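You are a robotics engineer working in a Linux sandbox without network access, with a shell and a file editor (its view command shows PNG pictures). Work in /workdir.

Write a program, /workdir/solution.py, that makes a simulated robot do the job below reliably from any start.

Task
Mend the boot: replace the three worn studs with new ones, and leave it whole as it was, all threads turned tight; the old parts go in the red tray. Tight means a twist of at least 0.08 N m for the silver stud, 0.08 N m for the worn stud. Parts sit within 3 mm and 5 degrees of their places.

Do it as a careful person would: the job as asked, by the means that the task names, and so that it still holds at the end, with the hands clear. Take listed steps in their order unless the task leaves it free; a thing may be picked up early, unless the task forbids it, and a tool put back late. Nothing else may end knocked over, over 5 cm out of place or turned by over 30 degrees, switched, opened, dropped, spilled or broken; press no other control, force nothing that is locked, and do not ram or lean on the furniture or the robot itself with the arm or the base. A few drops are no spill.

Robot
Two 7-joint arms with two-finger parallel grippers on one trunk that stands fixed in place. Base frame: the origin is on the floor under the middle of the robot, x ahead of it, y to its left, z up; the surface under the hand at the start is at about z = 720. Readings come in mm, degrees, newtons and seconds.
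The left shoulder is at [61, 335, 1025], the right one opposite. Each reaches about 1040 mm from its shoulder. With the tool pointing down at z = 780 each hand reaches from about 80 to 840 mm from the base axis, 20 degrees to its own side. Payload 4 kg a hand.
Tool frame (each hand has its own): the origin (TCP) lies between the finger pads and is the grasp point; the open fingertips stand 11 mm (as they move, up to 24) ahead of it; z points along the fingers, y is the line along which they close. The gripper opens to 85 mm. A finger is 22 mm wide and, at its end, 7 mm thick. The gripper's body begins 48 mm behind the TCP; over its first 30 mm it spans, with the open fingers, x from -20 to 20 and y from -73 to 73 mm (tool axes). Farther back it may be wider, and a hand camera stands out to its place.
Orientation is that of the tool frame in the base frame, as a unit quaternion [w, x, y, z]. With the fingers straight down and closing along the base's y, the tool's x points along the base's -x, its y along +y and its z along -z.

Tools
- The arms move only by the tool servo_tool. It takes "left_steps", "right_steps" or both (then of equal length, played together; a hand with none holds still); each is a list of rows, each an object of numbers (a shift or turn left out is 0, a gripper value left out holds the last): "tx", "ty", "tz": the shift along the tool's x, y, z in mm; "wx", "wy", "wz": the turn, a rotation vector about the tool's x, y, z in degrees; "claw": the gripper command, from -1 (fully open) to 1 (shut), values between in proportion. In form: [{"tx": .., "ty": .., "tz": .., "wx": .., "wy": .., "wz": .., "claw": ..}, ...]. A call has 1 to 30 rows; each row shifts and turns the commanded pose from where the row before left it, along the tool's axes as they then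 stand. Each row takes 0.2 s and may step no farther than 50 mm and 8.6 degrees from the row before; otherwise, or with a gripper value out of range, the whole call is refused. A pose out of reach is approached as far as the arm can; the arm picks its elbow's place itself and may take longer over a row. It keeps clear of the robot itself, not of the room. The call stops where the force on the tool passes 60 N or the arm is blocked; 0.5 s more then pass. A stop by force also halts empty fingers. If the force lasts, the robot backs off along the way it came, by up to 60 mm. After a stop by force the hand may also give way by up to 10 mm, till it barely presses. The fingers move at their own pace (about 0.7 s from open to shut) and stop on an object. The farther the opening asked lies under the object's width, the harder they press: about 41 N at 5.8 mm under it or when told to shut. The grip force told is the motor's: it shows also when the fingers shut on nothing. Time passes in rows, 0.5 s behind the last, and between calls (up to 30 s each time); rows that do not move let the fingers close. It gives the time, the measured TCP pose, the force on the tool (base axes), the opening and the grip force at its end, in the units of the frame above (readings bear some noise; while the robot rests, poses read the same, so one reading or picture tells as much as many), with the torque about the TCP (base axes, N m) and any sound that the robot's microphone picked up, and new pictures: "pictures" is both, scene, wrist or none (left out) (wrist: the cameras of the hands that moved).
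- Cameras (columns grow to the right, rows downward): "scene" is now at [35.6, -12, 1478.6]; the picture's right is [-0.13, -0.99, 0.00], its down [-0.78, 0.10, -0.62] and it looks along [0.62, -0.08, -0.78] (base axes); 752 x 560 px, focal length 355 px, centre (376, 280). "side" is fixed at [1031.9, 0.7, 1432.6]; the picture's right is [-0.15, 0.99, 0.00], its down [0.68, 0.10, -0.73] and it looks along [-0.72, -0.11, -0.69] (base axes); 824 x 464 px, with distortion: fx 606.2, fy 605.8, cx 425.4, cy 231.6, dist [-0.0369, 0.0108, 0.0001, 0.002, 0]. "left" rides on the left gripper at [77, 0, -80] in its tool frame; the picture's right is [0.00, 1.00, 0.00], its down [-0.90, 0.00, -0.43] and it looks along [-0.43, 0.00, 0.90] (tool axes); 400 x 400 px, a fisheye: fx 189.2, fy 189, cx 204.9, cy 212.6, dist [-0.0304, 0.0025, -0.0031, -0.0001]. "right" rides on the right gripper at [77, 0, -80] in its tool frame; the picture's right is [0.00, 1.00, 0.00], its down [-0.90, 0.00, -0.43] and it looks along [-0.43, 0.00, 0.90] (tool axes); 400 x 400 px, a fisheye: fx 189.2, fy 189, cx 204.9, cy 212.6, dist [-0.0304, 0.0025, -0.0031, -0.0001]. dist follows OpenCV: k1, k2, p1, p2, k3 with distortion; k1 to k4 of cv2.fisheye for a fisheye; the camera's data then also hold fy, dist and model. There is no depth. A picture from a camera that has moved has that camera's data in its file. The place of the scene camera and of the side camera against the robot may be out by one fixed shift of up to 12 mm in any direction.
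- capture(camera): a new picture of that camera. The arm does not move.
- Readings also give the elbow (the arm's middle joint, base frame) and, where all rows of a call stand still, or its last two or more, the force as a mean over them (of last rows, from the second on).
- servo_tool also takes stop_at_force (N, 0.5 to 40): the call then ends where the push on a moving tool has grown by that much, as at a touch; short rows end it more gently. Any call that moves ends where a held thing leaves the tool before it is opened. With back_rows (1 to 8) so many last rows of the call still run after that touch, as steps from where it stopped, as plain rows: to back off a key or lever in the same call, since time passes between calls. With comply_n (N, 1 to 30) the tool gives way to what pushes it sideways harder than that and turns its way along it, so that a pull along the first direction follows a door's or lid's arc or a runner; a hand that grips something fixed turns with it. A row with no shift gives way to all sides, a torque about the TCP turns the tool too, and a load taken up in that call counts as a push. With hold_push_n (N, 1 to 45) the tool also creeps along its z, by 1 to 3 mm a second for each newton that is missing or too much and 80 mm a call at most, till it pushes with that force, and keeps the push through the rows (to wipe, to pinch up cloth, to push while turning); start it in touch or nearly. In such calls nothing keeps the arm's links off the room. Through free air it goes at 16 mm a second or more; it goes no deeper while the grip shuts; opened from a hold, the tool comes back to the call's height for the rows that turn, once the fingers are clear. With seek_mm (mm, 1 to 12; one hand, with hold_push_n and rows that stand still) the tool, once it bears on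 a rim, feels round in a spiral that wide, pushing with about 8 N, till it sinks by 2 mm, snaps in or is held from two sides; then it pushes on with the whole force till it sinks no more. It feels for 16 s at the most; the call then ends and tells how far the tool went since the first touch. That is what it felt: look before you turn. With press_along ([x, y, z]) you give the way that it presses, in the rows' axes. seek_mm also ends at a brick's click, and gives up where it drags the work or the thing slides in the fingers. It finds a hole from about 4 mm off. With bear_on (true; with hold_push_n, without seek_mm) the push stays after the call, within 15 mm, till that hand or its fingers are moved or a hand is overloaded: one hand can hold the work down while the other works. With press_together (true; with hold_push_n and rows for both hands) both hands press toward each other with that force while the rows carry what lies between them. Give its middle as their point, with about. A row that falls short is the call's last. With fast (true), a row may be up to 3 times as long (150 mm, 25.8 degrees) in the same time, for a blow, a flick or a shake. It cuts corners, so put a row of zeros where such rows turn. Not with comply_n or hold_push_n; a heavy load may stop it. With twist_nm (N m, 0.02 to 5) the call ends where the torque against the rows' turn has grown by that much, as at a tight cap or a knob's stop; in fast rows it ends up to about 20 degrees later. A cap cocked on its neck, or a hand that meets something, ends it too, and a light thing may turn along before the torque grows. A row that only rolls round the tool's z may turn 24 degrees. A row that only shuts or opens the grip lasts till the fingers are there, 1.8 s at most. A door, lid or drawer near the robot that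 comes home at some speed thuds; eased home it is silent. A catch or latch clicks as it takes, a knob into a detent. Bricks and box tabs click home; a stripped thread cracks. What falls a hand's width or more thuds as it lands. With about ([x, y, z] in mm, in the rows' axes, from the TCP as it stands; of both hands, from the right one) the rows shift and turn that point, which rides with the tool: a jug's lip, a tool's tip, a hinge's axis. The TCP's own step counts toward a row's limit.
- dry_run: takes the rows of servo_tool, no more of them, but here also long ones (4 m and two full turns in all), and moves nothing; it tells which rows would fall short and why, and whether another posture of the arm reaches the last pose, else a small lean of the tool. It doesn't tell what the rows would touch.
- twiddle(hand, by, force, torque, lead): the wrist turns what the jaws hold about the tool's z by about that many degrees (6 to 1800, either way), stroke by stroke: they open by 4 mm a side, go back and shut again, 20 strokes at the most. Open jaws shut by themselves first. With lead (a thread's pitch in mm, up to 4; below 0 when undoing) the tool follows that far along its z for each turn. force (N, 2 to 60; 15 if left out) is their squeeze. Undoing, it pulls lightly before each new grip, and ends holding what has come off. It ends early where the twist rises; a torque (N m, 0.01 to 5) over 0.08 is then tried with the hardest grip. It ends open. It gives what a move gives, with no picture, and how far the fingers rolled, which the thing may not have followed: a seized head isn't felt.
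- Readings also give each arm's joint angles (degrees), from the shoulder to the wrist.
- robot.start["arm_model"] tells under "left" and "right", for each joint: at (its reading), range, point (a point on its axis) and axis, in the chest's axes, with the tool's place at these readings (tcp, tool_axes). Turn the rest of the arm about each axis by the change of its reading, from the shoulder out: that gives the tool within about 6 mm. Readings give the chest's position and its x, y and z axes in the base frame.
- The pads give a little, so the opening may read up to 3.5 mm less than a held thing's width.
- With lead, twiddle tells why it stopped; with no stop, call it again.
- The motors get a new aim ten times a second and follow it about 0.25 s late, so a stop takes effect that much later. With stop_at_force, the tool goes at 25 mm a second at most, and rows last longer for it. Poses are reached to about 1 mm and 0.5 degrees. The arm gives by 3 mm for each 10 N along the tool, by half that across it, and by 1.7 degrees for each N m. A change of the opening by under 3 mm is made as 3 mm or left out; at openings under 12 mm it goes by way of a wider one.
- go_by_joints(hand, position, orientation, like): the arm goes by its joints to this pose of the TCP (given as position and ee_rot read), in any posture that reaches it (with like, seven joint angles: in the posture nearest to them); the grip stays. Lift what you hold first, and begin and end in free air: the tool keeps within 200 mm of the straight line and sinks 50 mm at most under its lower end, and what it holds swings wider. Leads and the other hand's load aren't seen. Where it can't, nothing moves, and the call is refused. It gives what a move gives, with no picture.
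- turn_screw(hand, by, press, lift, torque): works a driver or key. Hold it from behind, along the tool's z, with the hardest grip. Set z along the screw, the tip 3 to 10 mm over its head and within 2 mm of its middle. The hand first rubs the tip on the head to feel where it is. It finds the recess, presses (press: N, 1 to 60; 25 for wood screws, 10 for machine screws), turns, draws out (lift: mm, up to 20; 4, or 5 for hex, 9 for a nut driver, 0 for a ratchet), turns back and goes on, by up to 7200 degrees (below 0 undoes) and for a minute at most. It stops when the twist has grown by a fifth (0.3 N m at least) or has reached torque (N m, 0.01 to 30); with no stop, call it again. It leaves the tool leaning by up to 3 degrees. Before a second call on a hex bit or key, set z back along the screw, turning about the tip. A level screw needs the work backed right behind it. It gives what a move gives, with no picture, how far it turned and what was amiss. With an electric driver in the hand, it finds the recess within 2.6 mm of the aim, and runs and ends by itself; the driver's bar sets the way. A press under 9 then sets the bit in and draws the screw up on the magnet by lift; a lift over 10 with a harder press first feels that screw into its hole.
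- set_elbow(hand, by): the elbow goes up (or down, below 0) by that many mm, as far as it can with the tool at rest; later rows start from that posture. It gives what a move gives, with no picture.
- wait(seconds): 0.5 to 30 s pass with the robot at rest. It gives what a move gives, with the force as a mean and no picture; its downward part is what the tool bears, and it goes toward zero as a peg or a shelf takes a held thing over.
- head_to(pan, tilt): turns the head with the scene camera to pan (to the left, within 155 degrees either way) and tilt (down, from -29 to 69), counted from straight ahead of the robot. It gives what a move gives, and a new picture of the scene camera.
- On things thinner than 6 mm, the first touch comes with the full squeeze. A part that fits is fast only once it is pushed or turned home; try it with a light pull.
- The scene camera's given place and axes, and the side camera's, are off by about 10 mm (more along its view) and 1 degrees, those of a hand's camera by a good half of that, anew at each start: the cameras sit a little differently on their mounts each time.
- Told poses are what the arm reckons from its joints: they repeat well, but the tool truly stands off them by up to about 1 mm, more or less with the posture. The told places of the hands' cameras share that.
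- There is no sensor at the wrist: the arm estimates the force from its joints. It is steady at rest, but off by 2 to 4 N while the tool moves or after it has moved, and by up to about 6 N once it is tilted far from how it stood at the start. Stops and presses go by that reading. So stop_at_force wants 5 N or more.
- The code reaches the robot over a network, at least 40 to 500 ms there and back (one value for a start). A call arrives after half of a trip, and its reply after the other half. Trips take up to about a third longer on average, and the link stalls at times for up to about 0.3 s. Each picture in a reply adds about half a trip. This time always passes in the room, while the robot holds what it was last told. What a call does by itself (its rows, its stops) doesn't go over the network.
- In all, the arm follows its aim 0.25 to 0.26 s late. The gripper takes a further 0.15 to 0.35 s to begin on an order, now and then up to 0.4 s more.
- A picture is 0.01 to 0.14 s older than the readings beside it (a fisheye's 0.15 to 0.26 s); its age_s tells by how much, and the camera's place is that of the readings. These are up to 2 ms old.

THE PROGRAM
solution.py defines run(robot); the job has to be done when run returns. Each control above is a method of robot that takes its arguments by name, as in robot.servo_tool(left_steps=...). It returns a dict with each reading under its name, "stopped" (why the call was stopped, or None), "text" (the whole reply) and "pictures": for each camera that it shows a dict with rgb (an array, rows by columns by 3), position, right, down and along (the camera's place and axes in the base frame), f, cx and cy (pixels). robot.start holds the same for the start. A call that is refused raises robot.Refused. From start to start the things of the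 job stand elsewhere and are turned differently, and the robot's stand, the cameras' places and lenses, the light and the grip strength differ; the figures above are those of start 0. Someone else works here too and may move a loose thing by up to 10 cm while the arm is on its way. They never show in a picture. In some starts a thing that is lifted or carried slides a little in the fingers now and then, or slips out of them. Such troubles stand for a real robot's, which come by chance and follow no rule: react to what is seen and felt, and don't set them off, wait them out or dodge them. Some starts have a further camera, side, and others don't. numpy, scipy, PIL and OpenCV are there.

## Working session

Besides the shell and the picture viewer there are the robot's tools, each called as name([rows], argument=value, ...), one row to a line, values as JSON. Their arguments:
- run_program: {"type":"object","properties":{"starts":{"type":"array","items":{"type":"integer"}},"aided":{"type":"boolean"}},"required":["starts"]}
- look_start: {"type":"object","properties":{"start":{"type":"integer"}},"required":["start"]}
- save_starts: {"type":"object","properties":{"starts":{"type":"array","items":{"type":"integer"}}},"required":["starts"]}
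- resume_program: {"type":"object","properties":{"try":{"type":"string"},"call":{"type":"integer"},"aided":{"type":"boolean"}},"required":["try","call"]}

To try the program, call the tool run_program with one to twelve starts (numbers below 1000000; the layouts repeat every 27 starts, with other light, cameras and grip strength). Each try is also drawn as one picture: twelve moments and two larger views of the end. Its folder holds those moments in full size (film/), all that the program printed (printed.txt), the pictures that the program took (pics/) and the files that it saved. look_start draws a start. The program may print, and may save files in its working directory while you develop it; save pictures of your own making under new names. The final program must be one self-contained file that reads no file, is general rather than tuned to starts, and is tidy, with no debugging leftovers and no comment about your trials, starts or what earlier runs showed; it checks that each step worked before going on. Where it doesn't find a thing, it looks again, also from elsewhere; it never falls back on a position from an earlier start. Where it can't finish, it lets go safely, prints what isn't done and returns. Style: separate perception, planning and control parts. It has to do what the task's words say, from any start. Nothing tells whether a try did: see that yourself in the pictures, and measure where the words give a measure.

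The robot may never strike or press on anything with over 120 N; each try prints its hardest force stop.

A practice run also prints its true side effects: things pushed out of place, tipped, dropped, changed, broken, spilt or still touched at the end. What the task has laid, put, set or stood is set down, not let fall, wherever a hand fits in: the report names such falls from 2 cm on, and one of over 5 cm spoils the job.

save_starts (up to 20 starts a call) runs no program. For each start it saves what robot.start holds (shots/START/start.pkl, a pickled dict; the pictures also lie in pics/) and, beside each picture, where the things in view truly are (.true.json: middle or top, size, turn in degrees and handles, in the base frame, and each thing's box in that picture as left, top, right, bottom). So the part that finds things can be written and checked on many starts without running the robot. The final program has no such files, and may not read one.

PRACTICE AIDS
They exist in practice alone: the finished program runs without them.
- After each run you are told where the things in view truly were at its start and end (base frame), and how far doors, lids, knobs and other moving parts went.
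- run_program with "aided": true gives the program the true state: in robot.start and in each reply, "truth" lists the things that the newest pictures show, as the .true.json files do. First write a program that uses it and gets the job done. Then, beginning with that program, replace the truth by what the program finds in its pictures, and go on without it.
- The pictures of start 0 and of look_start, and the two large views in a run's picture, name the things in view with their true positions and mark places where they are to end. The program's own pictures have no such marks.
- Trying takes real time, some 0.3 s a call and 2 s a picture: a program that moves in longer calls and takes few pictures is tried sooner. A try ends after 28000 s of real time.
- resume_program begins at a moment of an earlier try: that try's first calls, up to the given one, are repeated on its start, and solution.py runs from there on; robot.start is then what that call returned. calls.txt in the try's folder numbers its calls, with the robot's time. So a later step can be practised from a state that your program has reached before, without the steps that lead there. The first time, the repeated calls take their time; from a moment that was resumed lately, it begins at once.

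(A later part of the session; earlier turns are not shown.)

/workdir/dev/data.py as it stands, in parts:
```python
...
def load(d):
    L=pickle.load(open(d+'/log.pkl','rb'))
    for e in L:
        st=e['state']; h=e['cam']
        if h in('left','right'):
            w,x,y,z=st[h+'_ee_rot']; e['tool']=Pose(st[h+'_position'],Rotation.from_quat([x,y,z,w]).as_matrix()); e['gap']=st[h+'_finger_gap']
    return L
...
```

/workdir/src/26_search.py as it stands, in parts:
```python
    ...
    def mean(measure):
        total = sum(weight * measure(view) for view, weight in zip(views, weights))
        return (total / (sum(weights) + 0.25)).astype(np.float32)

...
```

run_program(starts=[157,136,137,138,139,140,141,142,143,144,145,150])

```text
start 157: the program ran to its end; ended at 1167 s after 478 calls; force stops 0; side effects: none; picture: runs/026_start157/film.png
truly, at the start (base frame, mm): silver stud middle [594.0, -29.0, 737.0], turned 113.0 degrees; silver stud middle [686.0, -107.0, 858.0], turned -90.0 degrees; silver stud middle [634.0, -250.0, 858.0], turned -90.0 degrees; silver stud middle [712.0, -397.0, 737.0], turned -126.0 degrees; silver stud middle [754.0, -344.0, 737.0], turned -157.0 degrees; silver stud middle [693.0, -307.0, 858.0], turned -90.0 degrees; worn stud middle [644.0, -107.0, 856.0], turned -90.0 degrees; worn stud middle [693.0, -250.0, 856.0], turned -90.0 degrees; worn stud middle [641.0, -307.0, 856.0], turned -90.0 degrees; stud tray top [512.0, -174.0, 733.0], turned 122.0 degrees; red tray middle [512.0, -174.0, 740.0], turned 122.0 degrees; blue football boot middle [665.0, -215.0, 790.0], turned -90.0 degrees; stud changing board middle [615.0, -215.0, 730.0], turned -90.0 degrees
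truly, at the end (base frame, mm): silver stud middle [644.0, -104.0, 858.0], turned -76.0 degrees; silver stud middle [686.0, -104.0, 858.0], turned -90.0 degrees; silver stud middle [634.0, -247.0, 858.0], turned -90.0 degrees; silver stud middle [641.0, -304.0, 858.0], turned -94.0 degrees; silver stud middle [693.0, -247.0, 858.0], turned -90.0 degrees; silver stud middle [693.0, -304.0, 858.0], turned -90.0 degrees; worn stud middle [495.0, -144.0, 742.0], turned 31.0 degrees; worn stud middle [512.0, -172.0, 742.0], turned 31.0 degrees; worn stud middle [531.0, -202.0, 742.0], turned 31.0 degrees; stud tray top [512.0, -173.0, 733.0], turned 122.0 degrees; lasted black shoe middle [515.0, 390.0, 786.0], turned -90.0 degrees; soling cradle middle [515.0, 390.0, 754.0], turned -90.0 degrees; brown leather quarter middle [660.0, 603.0, 721.0], turned 90.0 degrees; black shoe upper middle [772.0, 530.0, 756.0], turned 128.0 degrees; blue football boot middle [665.0, -212.0, 790.0], turned -90.0 degrees; stud changing board middle [615.0, -214.0, 730.0], turned -90.0 degrees

start 136: the program ran to its end; ended at 1207 s after 495 calls; force stops 0; side effects: none; picture: runs/026_start136/film.png
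truly, at the start (base frame, mm): silver stud middle [707.0, -218.0, 737.0], turned 152.0 degrees; silver stud middle [686.0, 93.0, 858.0], turned -90.0 degrees; silver stud middle [634.0, -50.0, 858.0], turned -90.0 degrees; silver stud middle [531.0, 27.0, 737.0], turned -114.0 degrees; silver stud middle [518.0, -26.0, 737.0], turned -15.0 degrees; silver stud middle [693.0, -107.0, 858.0], turned -90.0 degrees; worn stud middle [644.0, 93.0, 856.0], turned -90.0 degrees; worn stud middle [693.0, -50.0, 856.0], turned -90.0 degrees; worn stud middle [641.0, -107.0, 856.0], turned -90.0 degrees; stud tray top [515.0, 155.0, 733.0], turned -90.0 degrees; red tray middle [515.0, 155.0, 740.0], turned -90.0 degrees; blue football boot middle [665.0, -15.0, 790.0], turned -90.0 degrees
truly, at the end (base frame, mm): silver stud middle [645.0, 93.0, 858.0], turned 62.0 degrees; silver stud middle [687.0, 93.0, 858.0], turned -90.0 degrees; silver stud middle [636.0, -50.0, 858.0], turned -90.0 degrees; silver stud middle [643.0, -107.0, 858.0], turned -74.0 degrees; silver stud middle [695.0, -50.0, 858.0], turned 109.0 degrees; silver stud middle [695.0, -107.0, 858.0], turned -90.0 degrees; worn stud middle [514.0, 154.0, 742.0], turned 0.0 degrees; worn stud middle [516.0, 121.0, 742.0], turned -180.0 degrees; worn stud middle [516.0, 189.0, 742.0], turned -180.0 degrees; stud tray top [516.0, 155.0, 733.0], turned -90.0 degrees; lasted black shoe middle [515.0, 590.0, 786.0], turned -90.0 degrees; soling cradle middle [515.0, 590.0, 754.0], turned -90.0 degrees; new rubber outsole middle [620.0, 320.0, 731.0], turned -180.0 degrees

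start 137: the program ran to its end; ended at 1286 s after 471 calls; force stops 0; side effects: none; picture: runs/026_start137/film.png
truly, at the start (base frame, mm): silver stud middle [582.0, -176.0, 737.0], turned 51.0 degrees; silver stud middle [686.0, 93.0, 858.0], turned -90.0 degrees; silver stud middle [634.0, -50.0, 858.0], turned -90.0 degrees; silver stud middle [492.0, -273.0, 738.0], turned -171.0 degrees; silver stud middle [460.0, -193.0, 738.0], turned -172.0 degrees; silver stud middle [693.0, -107.0, 858.0], turned -90.0 degrees; worn stud middle [644.0, 93.0, 856.0], turned -90.0 degrees; worn stud middle [693.0, -50.0, 856.0], turned -90.0 degrees; worn stud middle [641.0, -107.0, 856.0], turned -90.0 degrees; stud tray top [516.0, 68.0, 733.0], turned -142.0 degrees; red tray middle [516.0, 68.0, 740.0], turned -142.0 degrees; blue football boot middle [665.0, -15.0, 790.0], turned -90.0 degrees; stud changing board middle [615.0, -15.0, 730.0], turned -90.0 degrees
truly, at the end (base frame, mm): silver stud middle [641.0, -105.0, 858.0], turned 46.0 degrees; silver stud middle [686.0, 95.0, 858.0], turned -90.0 degrees; silver stud middle [634.0, -48.0, 858.0], turned -90.0 degrees; silver stud middle [644.0, 95.0, 858.0], turned -178.0 degrees; silver stud middle [693.0, -48.0, 858.0], turned -71.0 degrees; silver stud middle [693.0, -105.0, 858.0], turned -90.0 degrees; worn stud middle [516.0, 67.0, 742.0], turned 128.0 degrees; worn stud middle [544.0, 90.0, 742.0], turned 128.0 degrees; worn stud middle [490.0, 48.0, 742.0], turned 127.0 degrees; stud tray top [516.0, 69.0, 733.0], turned -142.0 degrees; lasted black shoe middle [515.0, 590.0, 786.0], turned -90.0 degrees; soling cradle middle [515.0, 590.0, 754.0], turned -90.0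 degrees; new rubber outsole middle [620.0, 320.0, 731.0], turned -180.0 degrees

start 138: the program ran to its end; ended at 1379 s after 456 calls; force stops 0; side effects: none; picture: runs/026_start138/film.png
truly, at the start (base frame, mm): silver stud middle [454.0, -349.0, 728.0], turned 174.0 degrees; silver stud middle [564.0, -543.0, 858.0], turned 90.0 degrees; silver stud middle [616.0, -400.0, 858.0], turned 90.0 degrees; silver stud middle [644.0, -186.0, 737.0], turned 161.0 degrees; silver stud middle [706.0, -372.0, 737.0], turned 71.0 degrees; silver stud middle [557.0, -343.0, 858.0], turned 90.0 degrees; worn stud middle [606.0, -543.0, 856.0], turned 90.0 degrees; worn stud middle [557.0, -400.0, 856.0], turned 90.0 degrees; worn stud middle [609.0, -343.0, 856.0], turned 90.0 degrees; stud tray top [728.0, -461.0, 733.0], turned 36.0 degrees; blue football boot middle [585.0, -435.0, 790.0], turned 90.0 degrees
truly, at the end (base frame, mm): silver stud middle [604.0, -541.0, 858.0], turned -58.0 degrees; silver stud middle [562.0, -541.0, 858.0], turned 90.0 degrees; silver stud middle [614.0, -398.0, 858.0], turned 90.0 degrees; silver stud middle [607.0, -341.0, 858.0], turned 83.0 degrees; silver stud middle [555.0, -398.0, 858.0], turned 76.0 degrees; silver stud middle [555.0, -341.0, 858.0], turned 90.0 degrees; worn stud middle [728.0, -458.0, 742.0], turned -54.0 degrees; worn stud middle [756.0, -439.0, 742.0], turned -54.0 degrees; worn stud middle [699.0, -478.0, 742.0], turned -54.0 degrees; stud tray top [727.0, -460.0, 733.0], turned 36.0 degrees; blue football boot middle [583.0, -433.0, 790.0], turned 90.0 degrees; stud changing board middle [634.0, -434.0, 730.0], turned 90.0 degrees; red tray middle [727.0, -460.0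, 740.0], turned 36.0 degrees; new rubber outsole middle [630.0, -770.0, 731.0], turned 0.0 degrees

start 139: the program ran to its end; ended at 1681 s after 613 calls; force stops 0; side effects: none; picture: runs/026_start139/film.png
truly, at the start (base frame, mm): silver stud middle [520.0, -206.0, 737.0], turned 83.0 degrees; silver stud middle [686.0, 143.0, 858.0], turned -90.0 degrees; silver stud middle [634.0, 0.0, 858.0], turned -90.0 degrees; silver stud middle [767.0, 76.0, 737.0], turned -62.0 degrees; silver stud middle [624.0, -136.0, 737.0], turned -34.0 degrees; silver stud middle [693.0, -57.0, 858.0], turned -90.0 degrees; worn stud middle [644.0, 143.0, 856.0], turned -90.0 degrees; worn stud middle [693.0, 0.0, 856.0], turned -90.0 degrees; worn stud middle [641.0, -57.0, 856.0], turned -90.0 degrees; stud tray top [512.0, 72.0, 733.0], turned 127.0 degrees; red tray middle [512.0, 72.0, 740.0], turned 127.0 degrees; blue football boot middle [665.0, 35.0, 790.0], turned -90.0 degrees; stud changing board middle [615.0, 35.0, 730.0], turned -90.0 degrees
truly, at the end (base frame, mm): silver stud middle [642.0, -57.0, 858.0], turned -70.0 degrees; silver stud middle [687.0, 143.0, 858.0], turned -90.0 degrees; silver stud middle [635.0, 0.0, 858.0], turned -90.0 degrees; silver stud middle [645.0, 143.0, 858.0], turned 66.0 degrees; silver stud middle [694.0, 0.0, 858.0], turned -173.0 degrees; silver stud middle [694.0, -57.0, 858.0], turned -90.0 degrees; worn stud middle [512.0, 70.0, 742.0], turned 36.0 degrees; worn stud middle [535.0, 48.0, 741.0], turned -79.0 degrees; worn stud middle [494.0, 99.0, 742.0], turned -143.0 degrees; stud tray top [512.0, 72.0, 733.0], turned 127.0 degrees; lasted black shoe middle [515.0, 640.0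, 786.0], turned -90.0 degrees; soling cradle middle [515.0, 640.0, 754.0], turned -90.0 degrees; new rubber outsole middle [620.0, 370.0, 731.0], turned -180.0 degrees
Setback: the stud slipped out of the fingers.

start 140: the program ran to its end; ended at 1418 s after 586 calls; force stops 0; side effects: none; picture: runs/026_start140/film.png
truly, at the start (base frame, mm): silver stud middle [522.0, 71.0, 737.0], turned 155.0 degrees; silver stud middle [686.0, 93.0, 858.0], turned -90.0 degrees; silver stud middle [634.0, -50.0, 858.0], turned -90.0 degrees; silver stud middle [495.0, -14.0, 738.0], turned 58.0 degrees; silver stud middle [576.0, -151.0, 737.0], turned 55.0 degrees; silver stud middle [693.0, -107.0, 858.0], turned -90.0 degrees; worn stud middle [644.0, 93.0, 856.0], turned -90.0 degrees; worn stud middle [693.0, -50.0, 856.0], turned -90.0 degrees; worn stud middle [641.0, -107.0, 856.0], turned -90.0 degrees; stud tray top [515.0, 155.0, 733.0], turned -90.0 degrees; red tray middle [515.0, 155.0, 740.0], turned -90.0 degrees; blue football boot middle [665.0, -15.0, 790.0], turned -90.0 degrees; stud changing board middle [615.0, -15.0, 730.0], turned -90.0 degrees
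truly, at the end (base frame, mm): silver stud middle [694.0, -49.0, 858.0], turned -71.0 degrees; silver stud middle [686.0, 94.0, 858.0], turned -90.0 degrees; silver stud middle [635.0, -50.0, 858.0], turned -90.0 degrees; silver stud middle [644.0, 93.0, 858.0], turned 121.0 degrees; silver stud middle [642.0, -107.0, 858.0], turned -75.0 degrees; silver stud middle [694.0, -106.0, 858.0], turned -90.0 degrees; worn stud middle [514.0, 155.0, 742.0], turned 0.0 degrees; worn stud middle [515.0, 122.0, 742.0], turned -180.0 degrees; worn stud middle [515.0, 190.0, 742.0], turned 180.0 degrees; stud tray top [515.0, 155.0, 733.0], turned -90.0 degrees; lasted black shoe middle [515.0, 590.0, 786.0], turned -90.0 degrees; soling cradle middle [515.0, 590.0, 754.0], turned -90.0 degrees; new rubber outsole middle [620.0, 320.0, 731.0], turned -180.0 degrees
Setback: the stud slipped out of the fingers.
Setback: a stud has left its socket.

start 141: the program ran to its end; ended at 1223 s after 487 calls; force stops 0; side effects: none; picture: runs/026_start141/film.png
truly, at the start (base frame, mm): silver stud middle [447.0, -367.0, 728.0], turned -137.0 degrees; silver stud middle [564.0, -543.0, 858.0], turned 90.0 degrees; silver stud middle [616.0, -400.0, 858.0], turned 90.0 degrees; silver stud middle [508.0, -391.0, 737.0], turned -68.0 degrees; silver stud middle [671.0, -514.0, 737.0], turned -72.0 degrees; silver stud middle [557.0, -343.0, 858.0], turned 90.0 degrees; worn stud middle [606.0, -543.0, 856.0], turned 90.0 degrees; worn stud middle [557.0, -400.0, 856.0], turned 90.0 degrees; worn stud middle [609.0, -343.0, 856.0], turned 90.0 degrees; stud tray top [735.0, -605.0, 733.0], turned 90.0 degrees; blue football boot middle [585.0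, -435.0, 790.0], turned 90.0 degrees; stud changing board middle [635.0, -435.0, 730.0], turned 90.0 degrees; red tray middle [735.0, -605.0, 740.0], turned 90.0 degrees; new rubber outsole middle [630.0, -770.0, 731.0], turned 0.0 degrees
truly, at the end (base frame, mm): silver stud middle [605.0, -542.0, 858.0], turned -57.0 degrees; silver stud middle [563.0, -542.0, 858.0], turned 90.0 degrees; silver stud middle [614.0, -399.0, 858.0], turned 90.0 degrees; silver stud middle [607.0, -342.0, 858.0], turned 82.0 degrees; silver stud middle [555.0, -399.0, 858.0], turned 76.0 degrees; silver stud middle [555.0, -342.0, 858.0], turned 90.0 degrees; worn stud middle [735.0, -571.0, 742.0], turned 180.0 degrees; worn stud middle [747.0, -628.0, 741.0], turned -70.0 degrees; worn stud middle [717.0, -622.0, 742.0], turned -90.0 degrees; stud tray top [735.0, -605.0, 733.0], turned 90.0 degrees; blue football boot middle [584.0, -434.0, 790.0], turned 90.0 degrees; stud changing board middle [635.0, -435.0, 730.0], turned 90.0 degrees; red tray middle [735.0, -605.0, 740.0], turned 90.0 degrees; new rubber outsole middle [630.0, -770.0, 731.0], turned 0.0 degrees

start 142: the program ran to its end; ended at 1527 s after 668 calls; force stops 0; side effects: none; picture: runs/026_start142/film.png
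truly, at the start (base frame, mm): silver stud middle [737.0, -336.0, 737.0], turned 177.0 degrees; silver stud middle [736.0, -7.0, 858.0], turned -90.0 degrees; silver stud middle [684.0, -150.0, 858.0], turned -90.0 degrees; silver stud middle [648.0, -386.0, 728.0], turned 178.0 degrees; silver stud middle [485.0, -248.0, 730.0], turned 176.0 degrees; silver stud middle [743.0, -207.0, 858.0], turned -90.0 degrees; worn stud middle [694.0, -7.0, 856.0], turned -90.0 degrees; worn stud middle [743.0, -150.0, 856.0], turned -90.0 degrees; worn stud middle [691.0, -207.0, 856.0], turned -90.0 degrees; stud tray top [565.0, 55.0, 733.0], turned -90.0 degrees; red tray middle [565.0, 55.0, 740.0], turned -90.0 degrees; blue football boot middle [715.0, -115.0, 790.0], turned -90.0 degrees; new rubber outsole middle [670.0, 220.0, 731.0], turned -180.0 degrees; stud changing board middle [665.0, -115.0, 730.0], turned -90.0 degrees
truly, at the end (base frame, mm): silver stud middle [689.0, -202.0, 858.0], turned -100.0 degrees; silver stud middle [733.0, -2.0, 858.0], turned -90.0 degrees; silver stud middle [681.0, -145.0, 858.0], turned -90.0 degrees; silver stud middle [691.0, -2.0, 858.0], turned -158.0 degrees; silver stud middle [740.0, -145.0, 858.0], turned 70.0 degrees; silver stud middle [741.0, -202.0, 858.0], turned -90.0 degrees; worn stud middle [557.0, 59.0, 741.0], turned -115.0 degrees; worn stud middle [567.0, 27.0, 741.0], turned -116.0 degrees; worn stud middle [564.0, 92.0, 742.0], turned -179.0 degrees; stud tray top [564.0, 57.0, 733.0], turned -90.0 degrees; lasted black shoe middle [565.0, 490.0, 786.0], turned -90.0 degrees; soling cradle middle [565.0, 490.0, 754.0], turned -90.0 degrees; brown leather quarter middle [710.0, 703.0, 721.0],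 turned 90.0 degrees

start 143: the program ran to its end; ended at 1191 s after 489 calls; force stops 0; side effects: none; picture: runs/026_start143/film.png
truly, at the start (base frame, mm): silver stud middle [479.0, -266.0, 738.0], turned -77.0 degrees; silver stud middle [686.0, 93.0, 858.0], turned -90.0 degrees; silver stud middle [634.0, -50.0, 858.0], turned -90.0 degrees; silver stud middle [758.0, -164.0, 737.0], turned 150.0 degrees; silver stud middle [478.0, -58.0, 738.0], turned -8.0 degrees; silver stud middle [693.0, -107.0, 858.0], turned -90.0 degrees; worn stud middle [644.0, 93.0, 856.0], turned -90.0 degrees; worn stud middle [693.0, -50.0, 856.0], turned -90.0 degrees; worn stud middle [641.0, -107.0, 856.0], turned -90.0 degrees; stud tray top [515.0, 155.0, 733.0], turned -90.0 degrees; red tray middle [515.0, 155.0, 740.0], turned -90.0 degrees; blue football boot middle [665.0, -15.0, 790.0], turned -90.0 degrees; stud changing board middle [615.0, -15.0, 730.0], turned -90.0 degrees; new rubber outsole middle [620.0, 320.0, 731.0], turned -180.0 degrees
truly, at the end (base frame, mm): silver stud middle [692.0, -49.0, 858.0], turned 107.0 degrees; silver stud middle [686.0, 94.0, 858.0], turned -91.0 degrees; silver stud middle [633.0, -49.0, 858.0], turned -91.0 degrees; silver stud middle [644.0, 94.0, 858.0], turned 60.0 degrees; silver stud middle [639.0, -106.0, 858.0], turned 104.0 degrees; silver stud middle [691.0, -106.0, 858.0], turned -91.0 degrees; worn stud middle [514.0, 155.0, 742.0], turned -1.0 degrees; worn stud middle [513.0, 122.0, 742.0], turned 180.0 degrees; worn stud middle [514.0, 190.0, 742.0], turned 180.0 degrees; stud tray top [515.0, 156.0, 733.0], turned -90.0 degrees; lasted black shoe middle [515.0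, 590.0, 786.0], turned -90.0 degrees; soling cradle middle [515.0, 590.0, 754.0], turned -90.0 degrees; new rubber outsole middle [620.0, 320.0, 731.0], turned -180.0 degrees

start 144: the program ran to its end; ended at 1144 s after 446 calls; force stops 0; side effects: none; picture: runs/026_start144/film.png
truly, at the start (base frame, mm): silver stud middle [475.0, -571.0, 737.0], turned 124.0 degrees; silver stud middle [564.0, -543.0, 858.0], turned 90.0 degrees; silver stud middle [616.0, -400.0, 858.0], turned 90.0 degrees; silver stud middle [674.0, -350.0, 737.0], turned 49.0 degrees; silver stud middle [712.0, -496.0, 737.0], turned -131.0 degrees; silver stud middle [557.0, -343.0, 858.0], turned 90.0 degrees; worn stud middle [606.0, -543.0, 856.0], turned 90.0 degrees; worn stud middle [557.0, -400.0, 856.0], turned 90.0 degrees; worn stud middle [609.0, -343.0, 856.0], turned 90.0 degrees; stud tray top [735.0, -605.0, 733.0], turned 90.0 degrees; blue football boot middle [585.0, -435.0, 790.0], turned 90.0 degrees
truly, at the end (base frame, mm): silver stud middle [604.0, -540.0, 858.0], turned 62.0 degrees; silver stud middle [562.0, -540.0, 858.0], turned 90.0 degrees; silver stud middle [614.0, -397.0, 858.0], turned 90.0 degrees; silver stud middle [555.0, -397.0, 858.0], turned 78.0 degrees; silver stud middle [607.0, -340.0, 858.0], turned 84.0 degrees; silver stud middle [555.0, -340.0, 858.0], turned 90.0 degrees; worn stud middle [749.0, -620.0, 741.0], turned -90.0 degrees; worn stud middle [733.0, -569.0, 742.0], turned -180.0 degrees; worn stud middle [716.0, -619.0, 742.0], turned -90.0 degrees; stud tray top [734.0, -604.0, 733.0], turned 90.0 degrees; blue football boot middle [583.0, -432.0, 790.0], turned 90.0 degrees; stud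 changing board middle [634.0, -434.0, 730.0], turned 90.0 degrees; red tray middle [734.0, -604.0, 740.0], turned 90.0 degrees; new rubber outsole middle [630.0, -770.0, 731.0], turned 0.0 degrees

start 145: the program ran to its end; ended at 1286 s after 517 calls; force stops 0; side effects: none; picture: runs/026_start145/film.png
truly, at the start (base frame, mm): silver stud middle [532.0, -55.0, 737.0], turned 61.0 degrees; silver stud middle [686.0, 93.0, 858.0], turned -90.0 degrees; silver stud middle [634.0, -50.0, 858.0], turned -90.0 degrees; silver stud middle [757.0, 11.0, 737.0], turned 81.0 degrees; silver stud middle [576.0, -245.0, 737.0], turned -31.0 degrees; silver stud middle [693.0, -107.0, 858.0], turned -90.0 degrees; worn stud middle [644.0, 93.0, 856.0], turned -90.0 degrees; worn stud middle [693.0, -50.0, 856.0], turned -90.0 degrees; worn stud middle [641.0, -107.0, 856.0], turned -90.0 degrees; stud tray top [515.0, 155.0, 733.0], turned -90.0 degrees; red tray middle [515.0, 155.0, 740.0], turned -90.0 degrees; blue football boot middle [665.0, -15.0, 790.0], turned -90.0 degrees; stud changing board middle [615.0, -15.0, 730.0], turned -90.0 degrees; new rubber outsole middle [620.0, 320.0, 731.0], turned -180.0 degrees
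truly, at the end (base frame, mm): silver stud middle [643.0, -106.0, 858.0], turned -76.0 degrees; silver stud middle [687.0, 94.0, 858.0], turned -90.0 degrees; silver stud middle [636.0, -49.0, 858.0], turned -90.0 degrees; silver stud middle [645.0, 94.0, 858.0], turned -58.0 degrees; silver stud middle [695.0, -49.0, 858.0], turned 108.0 degrees; silver stud middle [695.0, -106.0, 858.0], turned -90.0 degrees; worn stud middle [514.0, 154.0, 742.0], turned 0.0 degrees; worn stud middle [516.0, 122.0, 742.0], turned -180.0 degrees; worn stud middle [516.0, 189.0, 742.0], turned 180.0 degrees; stud tray top [515.0, 155.0, 733.0], turned -90.0 degrees; lasted black shoe middle [515.0, 590.0, 786.0], turned -90.0 degrees; soling cradle middle [515.0, 590.0, 754.0], turned -90.0 degrees; new rubber outsole middle [620.0, 320.0, 731.0], turned -180.0 degrees
Setback: the new stud is not where it was seen.

start 150: the program ran to its end; ended at 1265 s after 540 calls; force stops 0; side effects: none; picture: runs/026_start150/film.png
truly, at the start (base frame, mm): silver stud middle [629.0, -235.0, 737.0], turned 140.0 degrees; silver stud middle [834.0, -207.0, 858.0], turned -135.0 degrees; silver stud middle [696.0, -272.0, 858.0], turned -135.0 degrees; silver stud middle [677.0, -440.0, 737.0], turned -54.0 degrees; silver stud middle [720.0, -423.0, 737.0], turned 171.0 degrees; silver stud middle [697.0, -354.0, 858.0], turned -135.0 degrees; worn stud middle [804.0, -178.0, 856.0], turned -135.0 degrees; worn stud middle [737.0, -313.0, 856.0], turned -135.0 degrees; worn stud middle [660.0, -317.0, 856.0], turned -135.0 degrees; stud tray top [711.0, -94.0, 733.0], turned -133.0 degrees
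truly, at the end (base frame, mm): silver stud middle [657.0, -321.0, 858.0], turned 86.0 degrees; silver stud middle [830.0, -211.0, 858.0], turned -135.0 degrees; silver stud middle [692.0, -276.0, 858.0], turned -135.0 degrees; silver stud middle [800.0, -181.0, 858.0], turned 65.0 degrees; silver stud middle [734.0, -317.0, 858.0], turned 85.0 degrees; silver stud middle [694.0, -358.0, 858.0], turned -135.0 degrees; worn stud middle [708.0, -94.0, 741.0], turned 72.0 degrees; worn stud middle [685.0, -123.0, 742.0], turned 77.0 degrees; worn stud middle [732.0, -73.0, 742.0], turned 77.0 degrees; stud tray top [710.0, -96.0, 733.0], turned -133.0 degrees; blue football boot middle [739.0, -273.0, 790.0], turned -135.0 degrees
```

```bash
cd /workdir; ls runs | sed 's/_start/ /' | awk '{a[$1]=a[$1]" "$2} END{for(k in a) print k,a[k]}' | sort | tail -12; cd dev; cat > t_creep.py <<'P'
import pickle,sys,glob,numpy as np
for d in sys.argv[1:]:
    L=pickle.load(open(d+'/log.pkl','rb'))
    ref=None; out=[]; last=np.zeros(2)
    for e in L:
        S=[np.array(t['centre']) for t in e['truth'] or [] if t['name']=='silver stud' and t['centre'][2]>850]
        if ref is None:
            if len(S)==3: ref=S
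            continue
        D=[(s-r)[:2] for s in S for r in ref if np.linalg.norm(s-r)<10]
        if D:
            m=np.mean(D,0)
            if np.linalg.norm(m-last)>0.3: out.append(f"{e['tag'][:9]}@{e['state']['time_s']:.0f}:{(m-last).round(1)}"); last=m
    print(d[-12:],last.round(1),' '.join(out))
P
python t_creep.py $(ls -d ../runs/02[01]_start*/ | sed 's:/$::' | head -24) 2>&1 | cut -c1-420
```

```text
015  0 3 7
016  0 3 55 56 58 59 60 69 7
017  69
018  69
019  0 3 56 58 59 60 64 69 7 70
020  11 12 13 14 17 19 20 21 22 23 8 9
021  24 25 26 28 31 32 37 45 57 61 83 96
022  100 101 102 103 104 105 106 107 108 109 110 111
023  112 113 114 115 116 117 118 119 120 121 122 123
024  0 10 11 12 13 3 4 7 8 9
025  124 125 126 127 128 129 130 131 132 133 134 135
026  136 137 138 139 140 141 142 143 144 145 150 157
/020_start11 [0.7 1. ] examine@744:[0. 1.] examine@1136:[0. 1.] held trav@1435:[ 0.3 -1. ] look_in_t@1613:[0.3 0. ]
/020_start12 [0.7 0.7] survey@290:[0.7 0.7]
/020_start13 [1.  0.3] survey@327:[0.7 0. ] examine@737:[0.3 1. ] survey@1420:[0.7 0. ] held trav@2190:[-0.3 -0.3] look_in_t@2355:[-0.3 -0.3]
/020_start14 [0.  0.7] survey@733:[0.  0.7]
/020_start17 [0. 0.] 
/020_start19 [2. 1.] survey@327:[0.7 0. ] held trav@963:[0.7 0. ] examine@1126:[0.3 0.7] held trav@1352:[0.3 0. ] look_in_t@1535:[0.  0.3]
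/020_start20 [1.3 0. ] held trav@309:[0.7 0. ] survey@666:[0.7 0. ]
/020_start21 [1.3 0.3] held trav@310:[0.7 0.7] survey@536:[ 0.7 -0.3]
/020_start22 [ 2. -1.] survey@282:[0.7 0. ] examine@1143:[ 0.7 -1. ] held trav@1346:[0.3 0. ] look_in_t@1497:[0.3 0. ]
/020_start23 [0. 0.] 
s/020_start8 [0.3 0. ] survey@460:[0.3 0. ]
s/020_start9 [-0.7  0. ] survey@846:[-0.7  0. ]
/021_start24 [ 4. -5.] held trav@203:[0.7 0. ] inspect_s@285:[ 2.3 -5. ] held trav@392:[1. 0.]
/021_start25 [0.7 0. ] held trav@202:[0.3 0. ] held grip@539:[0.3 0. ]
/021_start26 [0.7 0. ] held trav@198:[0.7 0. ]
/021_start28 [-1.  1.] held trav@206:[-0.3  0.7] held trav@654:[-0.7  0.3]
/021_start31 [0.3 0.7] held trav@207:[0.  0.7] held trav@544:[0.3 0. ]
/021_start32 [0. 0.] 
/021_start37 [-4.  -0.7] held trav@326:[-3.3 -0.7] held grip@1196:[-0.7  0. ]
/021_start45 [-3.  -0.7] inspect_s@304:[-3.  -1.7] held trav@421:[0. 1.]
/021_start57 [ 1. -1.] held trav@201:[ 0. -1.] held trav@424:[1. 0.]
/021_start61 [-0.7  0. ] held trav@195:[-0.7  0. ]
/021_start83 [0. 1.] held grip@283:[0.  0.7] inspect_s@294:[0.  0.3] held trav@403:[ 0.  -0.3] check_tra@658:[0.  0.3]
/021_start96 [-7. -5.] held trav@211:[-0.7  0. ] inspect_s@294:[-2.3 -5.3] held trav@403:[ 0.  -0.7] survey@493:[-4.  1.]
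```

```bash
cd /workdir; awk '{for(i=1;i<=NF;i++) if($i=="t"){t=$(i+1)}} t>195 && t<290' runs/021_start24/trace.txt | cut -c1-200 | head -90
```

```text
  . servo r 27  t 195.7 [557.0, -400.1, 882.8] F [0.9, 0.0, 0.6] Mz 0.12 g 16.8 J [-40, 50, -61, 88, 46, 70, 114]  
  . servo r 3  t 197.0 [557.1, -400.0, 882.7] F [0.8, 0.0, 0.5] Mz 0.12 g 16.8 J [-40, 50, -61, 88, 46, 69, 114]  
  . servo r 5 {'stop_at_force': 9} t 198.7 [557.2, -399.8, 892.9] F [0.5, 0.2, -1.5] Mz 0.1 g 16.8 J [-41, 50, -61, 87, 45, 70, 115]  
  . servo r 1  t 199.5 [557.1, -399.7, 892.4] F [0.4, 0.2, -1.7] Mz 0.1 g 16.8 J [-41, 50, -61, 87, 45, 70, 115]  
  = comes_free True
  = plan_turning (0, -171, 129)
  . servo r 10  t 202.6 [607.0, -542.6, 892.0] F [-1.3, -0.6, 0.9] Mz 0.19 g 16.8 J [-45, 57, -57, 67, 46, 78, 123]  
  = held travel (array([ 0.5,  0.4, 18. ]), 0) thought (array([ 0. ,  0. , 17.5]), 0)
  . servo r 11  t 205.8 [630.8, -517.7, 911.7] F [-0.1, -0.4, 0.9] Mz 0.06 g 29.6 J [-36, 53, -44, 61, 34, 78, 65]  
## dropped 6 [ 631. -518.  912.]
  . servo r 4  t 207.3 [629.8, -517.8, 979.5] F [0.1, 0.0, 0.2] Mz 0.11 g 29.6 J [-35, 50, -44, 53, 32, 87, 68]  
  . go_by r 0 {'position': [451.3, -520.2, 1020.0], 'orientation': [0.0, 0.9755772243944378, -0.21965673047472212, 0.0], 'like': [-25.37774386134917, 18.265309426767256, 0.0, 89.28366456535288, 0.0, 7
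>> take_stock
>> survey
  . servo r 7  t 214.5 [487.3, -415.9, 974.8] F [-0.9, -0.5, 0.9] Mz 0.25 g 85.2 J [-18, 8, -7, 117, 2, 32, -1]  
  . servo r 7  t 217.0 [387.8, -556.4, 931.0] F [1.1, 1.0, 0.5] Mz 0.08 g 85.2 J [-32, 10, 4, 122, -2, 30, 3]  
  . servo r 11  t 220.2 [400.4, -230.0, 932.1] F [-0.4, -0.1, 1.6] Mz 0.2 g 85.2 J [-2, 7, -19, 126, 4, 33, -3]  
  . servo r 9  t 223.0 [666.5, -210.3, 923.5] F [-0.3, 0.0, 1.6] Mz 0.23 g 85.2 J [4, 33, -11, 91, 12, 31, -9]  
  . servo r 7  t 225.5 [664.1, -398.7, 924.8] F [-0.8, 1.5, 0.5] Mz 0.18 g 85.2 J [-12, 32, -8, 93, 8, 30, -5]  
  . servo r 7  t 227.9 [667.8, -579.5, 924.2] F [-0.6, 1.3, 0.6] Mz 0.04 g 85.2 J [-26, 37, -6, 82, 6, 36, -4]  
  . servo r 25  t 234.0 [500.3, -193.5, 936.8] F [0.6, -1.7, -0.2] Mz 0.1 g 85.2 J [-17, 44, -56, 83, 27, 77, 118]  
  . servo r 10  t 237.0 [327.3, -424.6, 937.3] F [0.9, 1.5, 1.6] Mz 0.14 g 85.2 J [-73, 22, -61, 116, 14, 61, 130]  
  = search_boot (0.7, array([ 584. , -436. ,  851.6]))
  = fit_block (array([ 735.2, -285.8,  740.6]), 89.8, array([-2.7,  0.8, 13.6, -0.3, -0. ,  0.4]))
  = find_tray (array([ 723.1, -541.7,  728.6]), 23)
  = find_studs ['new [ 678.6 -282.6  737.4] h-86 t87 s1.28', 'new [ 757.4 -443.9  739.1] h89 t37 s1.04', 'new [ 491.6 -330.8  737.4] h-39 t91 s0.89']
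## lost worn {'name': 'worn stud', 'centre': [607.0, -542.0, 874.0], 'size': [17.0, 20.0, 18.0], 'yaw': 39.0, 'tilt': 0, 'foot_top_z': [866.0, 883.0]}
  . servo r 11  t 249.4 [599.8, -567.0, 933.2] F [-0.4, -0.4, 0.0] Mz 0.1 g 36.0 J [-38, 47, -33, 62, 24, 77, 88]  
  . servo r 15  t 253.4 [581.2, -534.2, 933.7] F [0.7, -0.5, 0.7] Mz 0.05 g 36.0 J [-27, 40, -10, 71, 7, 70, -4]  
  . servo r 15  t 257.4 [616.8, -520.8, 933.3] F [-0.9, 0.2, 0.6] Mz 0.13 g 36.0 J [-12, 43, 14, 64, -10, 74, -96]  
  = plan_pick (np.float64(5.7), '[ 607.  -542.   877.1] f9 lean0', 31)
  . servo r 20  t 263.2 [606.9, -542.5, 906.2] F [0.5, 1.1, 0.2] Mz 0.12 g 30.8 J [-29, 45, -17, 66, 13, 70, 22]  
 > descend
  . servo r 7 {'stop_at_force': 14} t 265.6 [606.4, -542.4, 880.4] F [-0.7, 0.1, 2.8] Mz 0.1 g 30.8 J [-29, 47, -16, 68, 13, 67, 22]  
  . servo r 2  t 266.6 [607.1, -542.4, 879.3] F [-0.4, -0.1, 1.8] Mz 0.06 g 30.8 J [-29, 47, -16, 68, 13, 66, 22]  
  . servo r 2  t 267.7 [607.0, -542.5, 879.5] F [-0.4, -0.1, 1.6] Mz 0.04 g 30.8 J [-30, 47, -17, 68, 13, 66, 22]  
  . servo r 2  t 268.8 [607.0, -542.5, 879.4] F [-0.5, 0.0, 1.4] Mz 0.05 g 30.8 J [-30, 47, -17, 68, 13, 66, 22]  
  . servo r 2  t 269.8 [606.7, -542.2, 880.9] F [0.5, 0.2, 0.6] Mz 0.05 g 30.8 J [-29, 47, -16, 68, 13, 66, 22]  
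  . servo r 2  t 270.9 [606.8, -541.7, 876.9] F [1.2, 0.1, 1.5] Mz 0.02 g 30.8 J [-29, 47, -16, 69, 13, 66, 21]  
  . servo r 1  t 272.4 [606.8, -543.1, 876.9] F [2.0, -1.8, 1.2] Mz -0.1 g 17.9 J [-29, 47, -16, 68, 13, 66, 21]  
  = held grip (array([-0.7, -0.3, 20.9]), 0) thought (array([ 0.4, -0. , 16.3]), 0)
  . servo r 2  t 273.7 [603.3, -534.9, 894.8] F [-1.7, 6.2, -22.1] Mz -0.03 g 17.2 J [-29, 46, -17, 67, 12, 70, 22]  
  = plan_turning (0, -151, 149)
  . servo r 24  t 277.9 [610.0, -405.4, 926.5] F [-0.5, -0.4, 1.2] Mz 0.17 g 0.0 J [-28, 44, -41, 73, 29, 72, 96] stopped in row 15 (right hand): the held thing left the tool; the commanded pose is no
## worn ended Trouble('the stud slipped out of the fingers')
  . servo r 1  t 279.1 [610.0, -405.5, 926.6] F [-0.8, -0.2, 1.2] Mz 0.17 g 8.1 J [-28, 45, -41, 73, 29, 72, 96]  
  . servo r 2 {'stop_at_force': 15} t 281.2 [610.0, -405.4, 956.6] F [-0.7, 1.1, -0.9] Mz 0.16 g 8.1 J [-28, 43, -41, 70, 28, 76, 97]  
>> inspect_socket 0
  . servo r 10  t 284.6 [595.6, -365.3, 911.9] F [0.3, -1.7, 1.5] Mz 0.27 g 36.0 J [-20, 40, -28, 78, 20, 66, 48]  
  . servo r 17  t 289.0 [596.2, -322.7, 911.1] F [-0.5, 0.4, 1.9] Mz 0.09 g 36.0 J [2, 37, 2, 79, -1, 64, -61]  
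  = empty_socket False
  = fit_seated_stud worn [ 611.9 -347.1  855.6] h27 t0 s2.30
  = plan_turning (0, -151, 149)
>> reach_stud 1
```

```bash
cd /workdir/dev; python t_creep.py $(ls -d ../runs/023_start*/ ../runs/019_start*/ | sed 's:/$::' ) 2>&1 | cut -c1-320
```

```text
s/019_start0 [0.3 2. ] held trav@283:[0.  0.3] examine@458:[0.  0.7] examine@845:[-0.3  1. ] held trav@1070:[0.3 0. ] survey@1352:[0.3 0. ]
s/019_start3 [-2. -2.] examine@422:[-1. -1.] held trav@620:[-0.3  0. ] examine@791:[-0.3  0. ] held trav@1001:[ 0. -1.] survey@1147:[-0.3  0. ]
/019_start56 [-0.3  0. ] examine@431:[-0.3  0. ] held trav@633:[-0.3 -1. ] held trav@1005:[0.  0.3] survey@1161:[0.3 0.7]
/019_start58 [-0.7 -2. ] held trav@722:[-0.7 -2. ]
/019_start59 [0.7 1.7] examine@452:[0.7 1. ] held trav@694:[0.3 1. ] examine@841:[0.7 0.7] held trav@1062:[-0.3 -0.7] survey@1213:[-0.7 -0.3]
/019_start60 [ 2. -3.] held trav@289:[ 0. -1.] examine@455:[1. 0.] held trav@722:[ 0.  -0.3] examine@881:[ 0.3 -0.7] held trav@1162:[ 0.3 -0.3] survey@1328:[ 0.3 -0.7]
/019_start64 [ 1.7 -0.3] examine@487:[0.7 0. ] held trav@778:[ 0.3 -1. ] examine@935:[0.7 0.7]
/019_start69 [1.7 0. ] held trav@281:[0.3 0. ] examine@426:[0.3 0. ] held trav@622:[0.3 0. ] examine@774:[0.3 0.3] held trav@1056:[ 0.  -0.3] survey@1264:[0.3 0. ]
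s/019_start7 [1. 3.] held trav@335:[0. 1.] examine@478:[0.3 0. ] held trav@688:[0.7 1. ] examine@838:[0.3 0. ] held trav@1124:[0. 1.] survey@1346:[-0.3  0. ]
/019_start70 [-0.3 -1. ] examine@419:[ 0. -1.] held trav@659:[-0.7  0. ] examine@810:[ 0.  -0.7] held trav@1024:[0.  0.7] survey@1173:[0.3 0. ]
023_start112 [0. 0.] 
023_start113 [0.3 0. ] survey@332:[0.3 0. ]
023_start114 [2. 0.] held trav@418:[1. 0.] held trav@883:[0.7 0. ] survey@1034:[0.3 0. ]
023_start115 [-0.7  1. ] held trav@277:[-0.7  0.3] survey@674:[0.  0.7]
023_start116 [0. 0.] 
023_start117 [ 0. -1.] held trav@348:[ 0. -1.]
023_start118 [0.7 0. ] survey@645:[0.7 0. ]
023_start119 [ 0.7 -0.3] survey@345:[ 0.7 -0.3]
023_start120 [-1.7 -1. ] held trav@371:[-1.7 -1. ]
023_start121 [1.3 0. ] held trav@288:[0.3 0. ] survey@517:[1. 0.]
023_start122 [ 0. -2.] held trav@288:[ 0. -1.] survey@663:[ 0. -1.]
023_start123 [-0.7 -1. ] held trav@276:[-0.3 -0.3] survey@658:[-0.3 -0.7]
```

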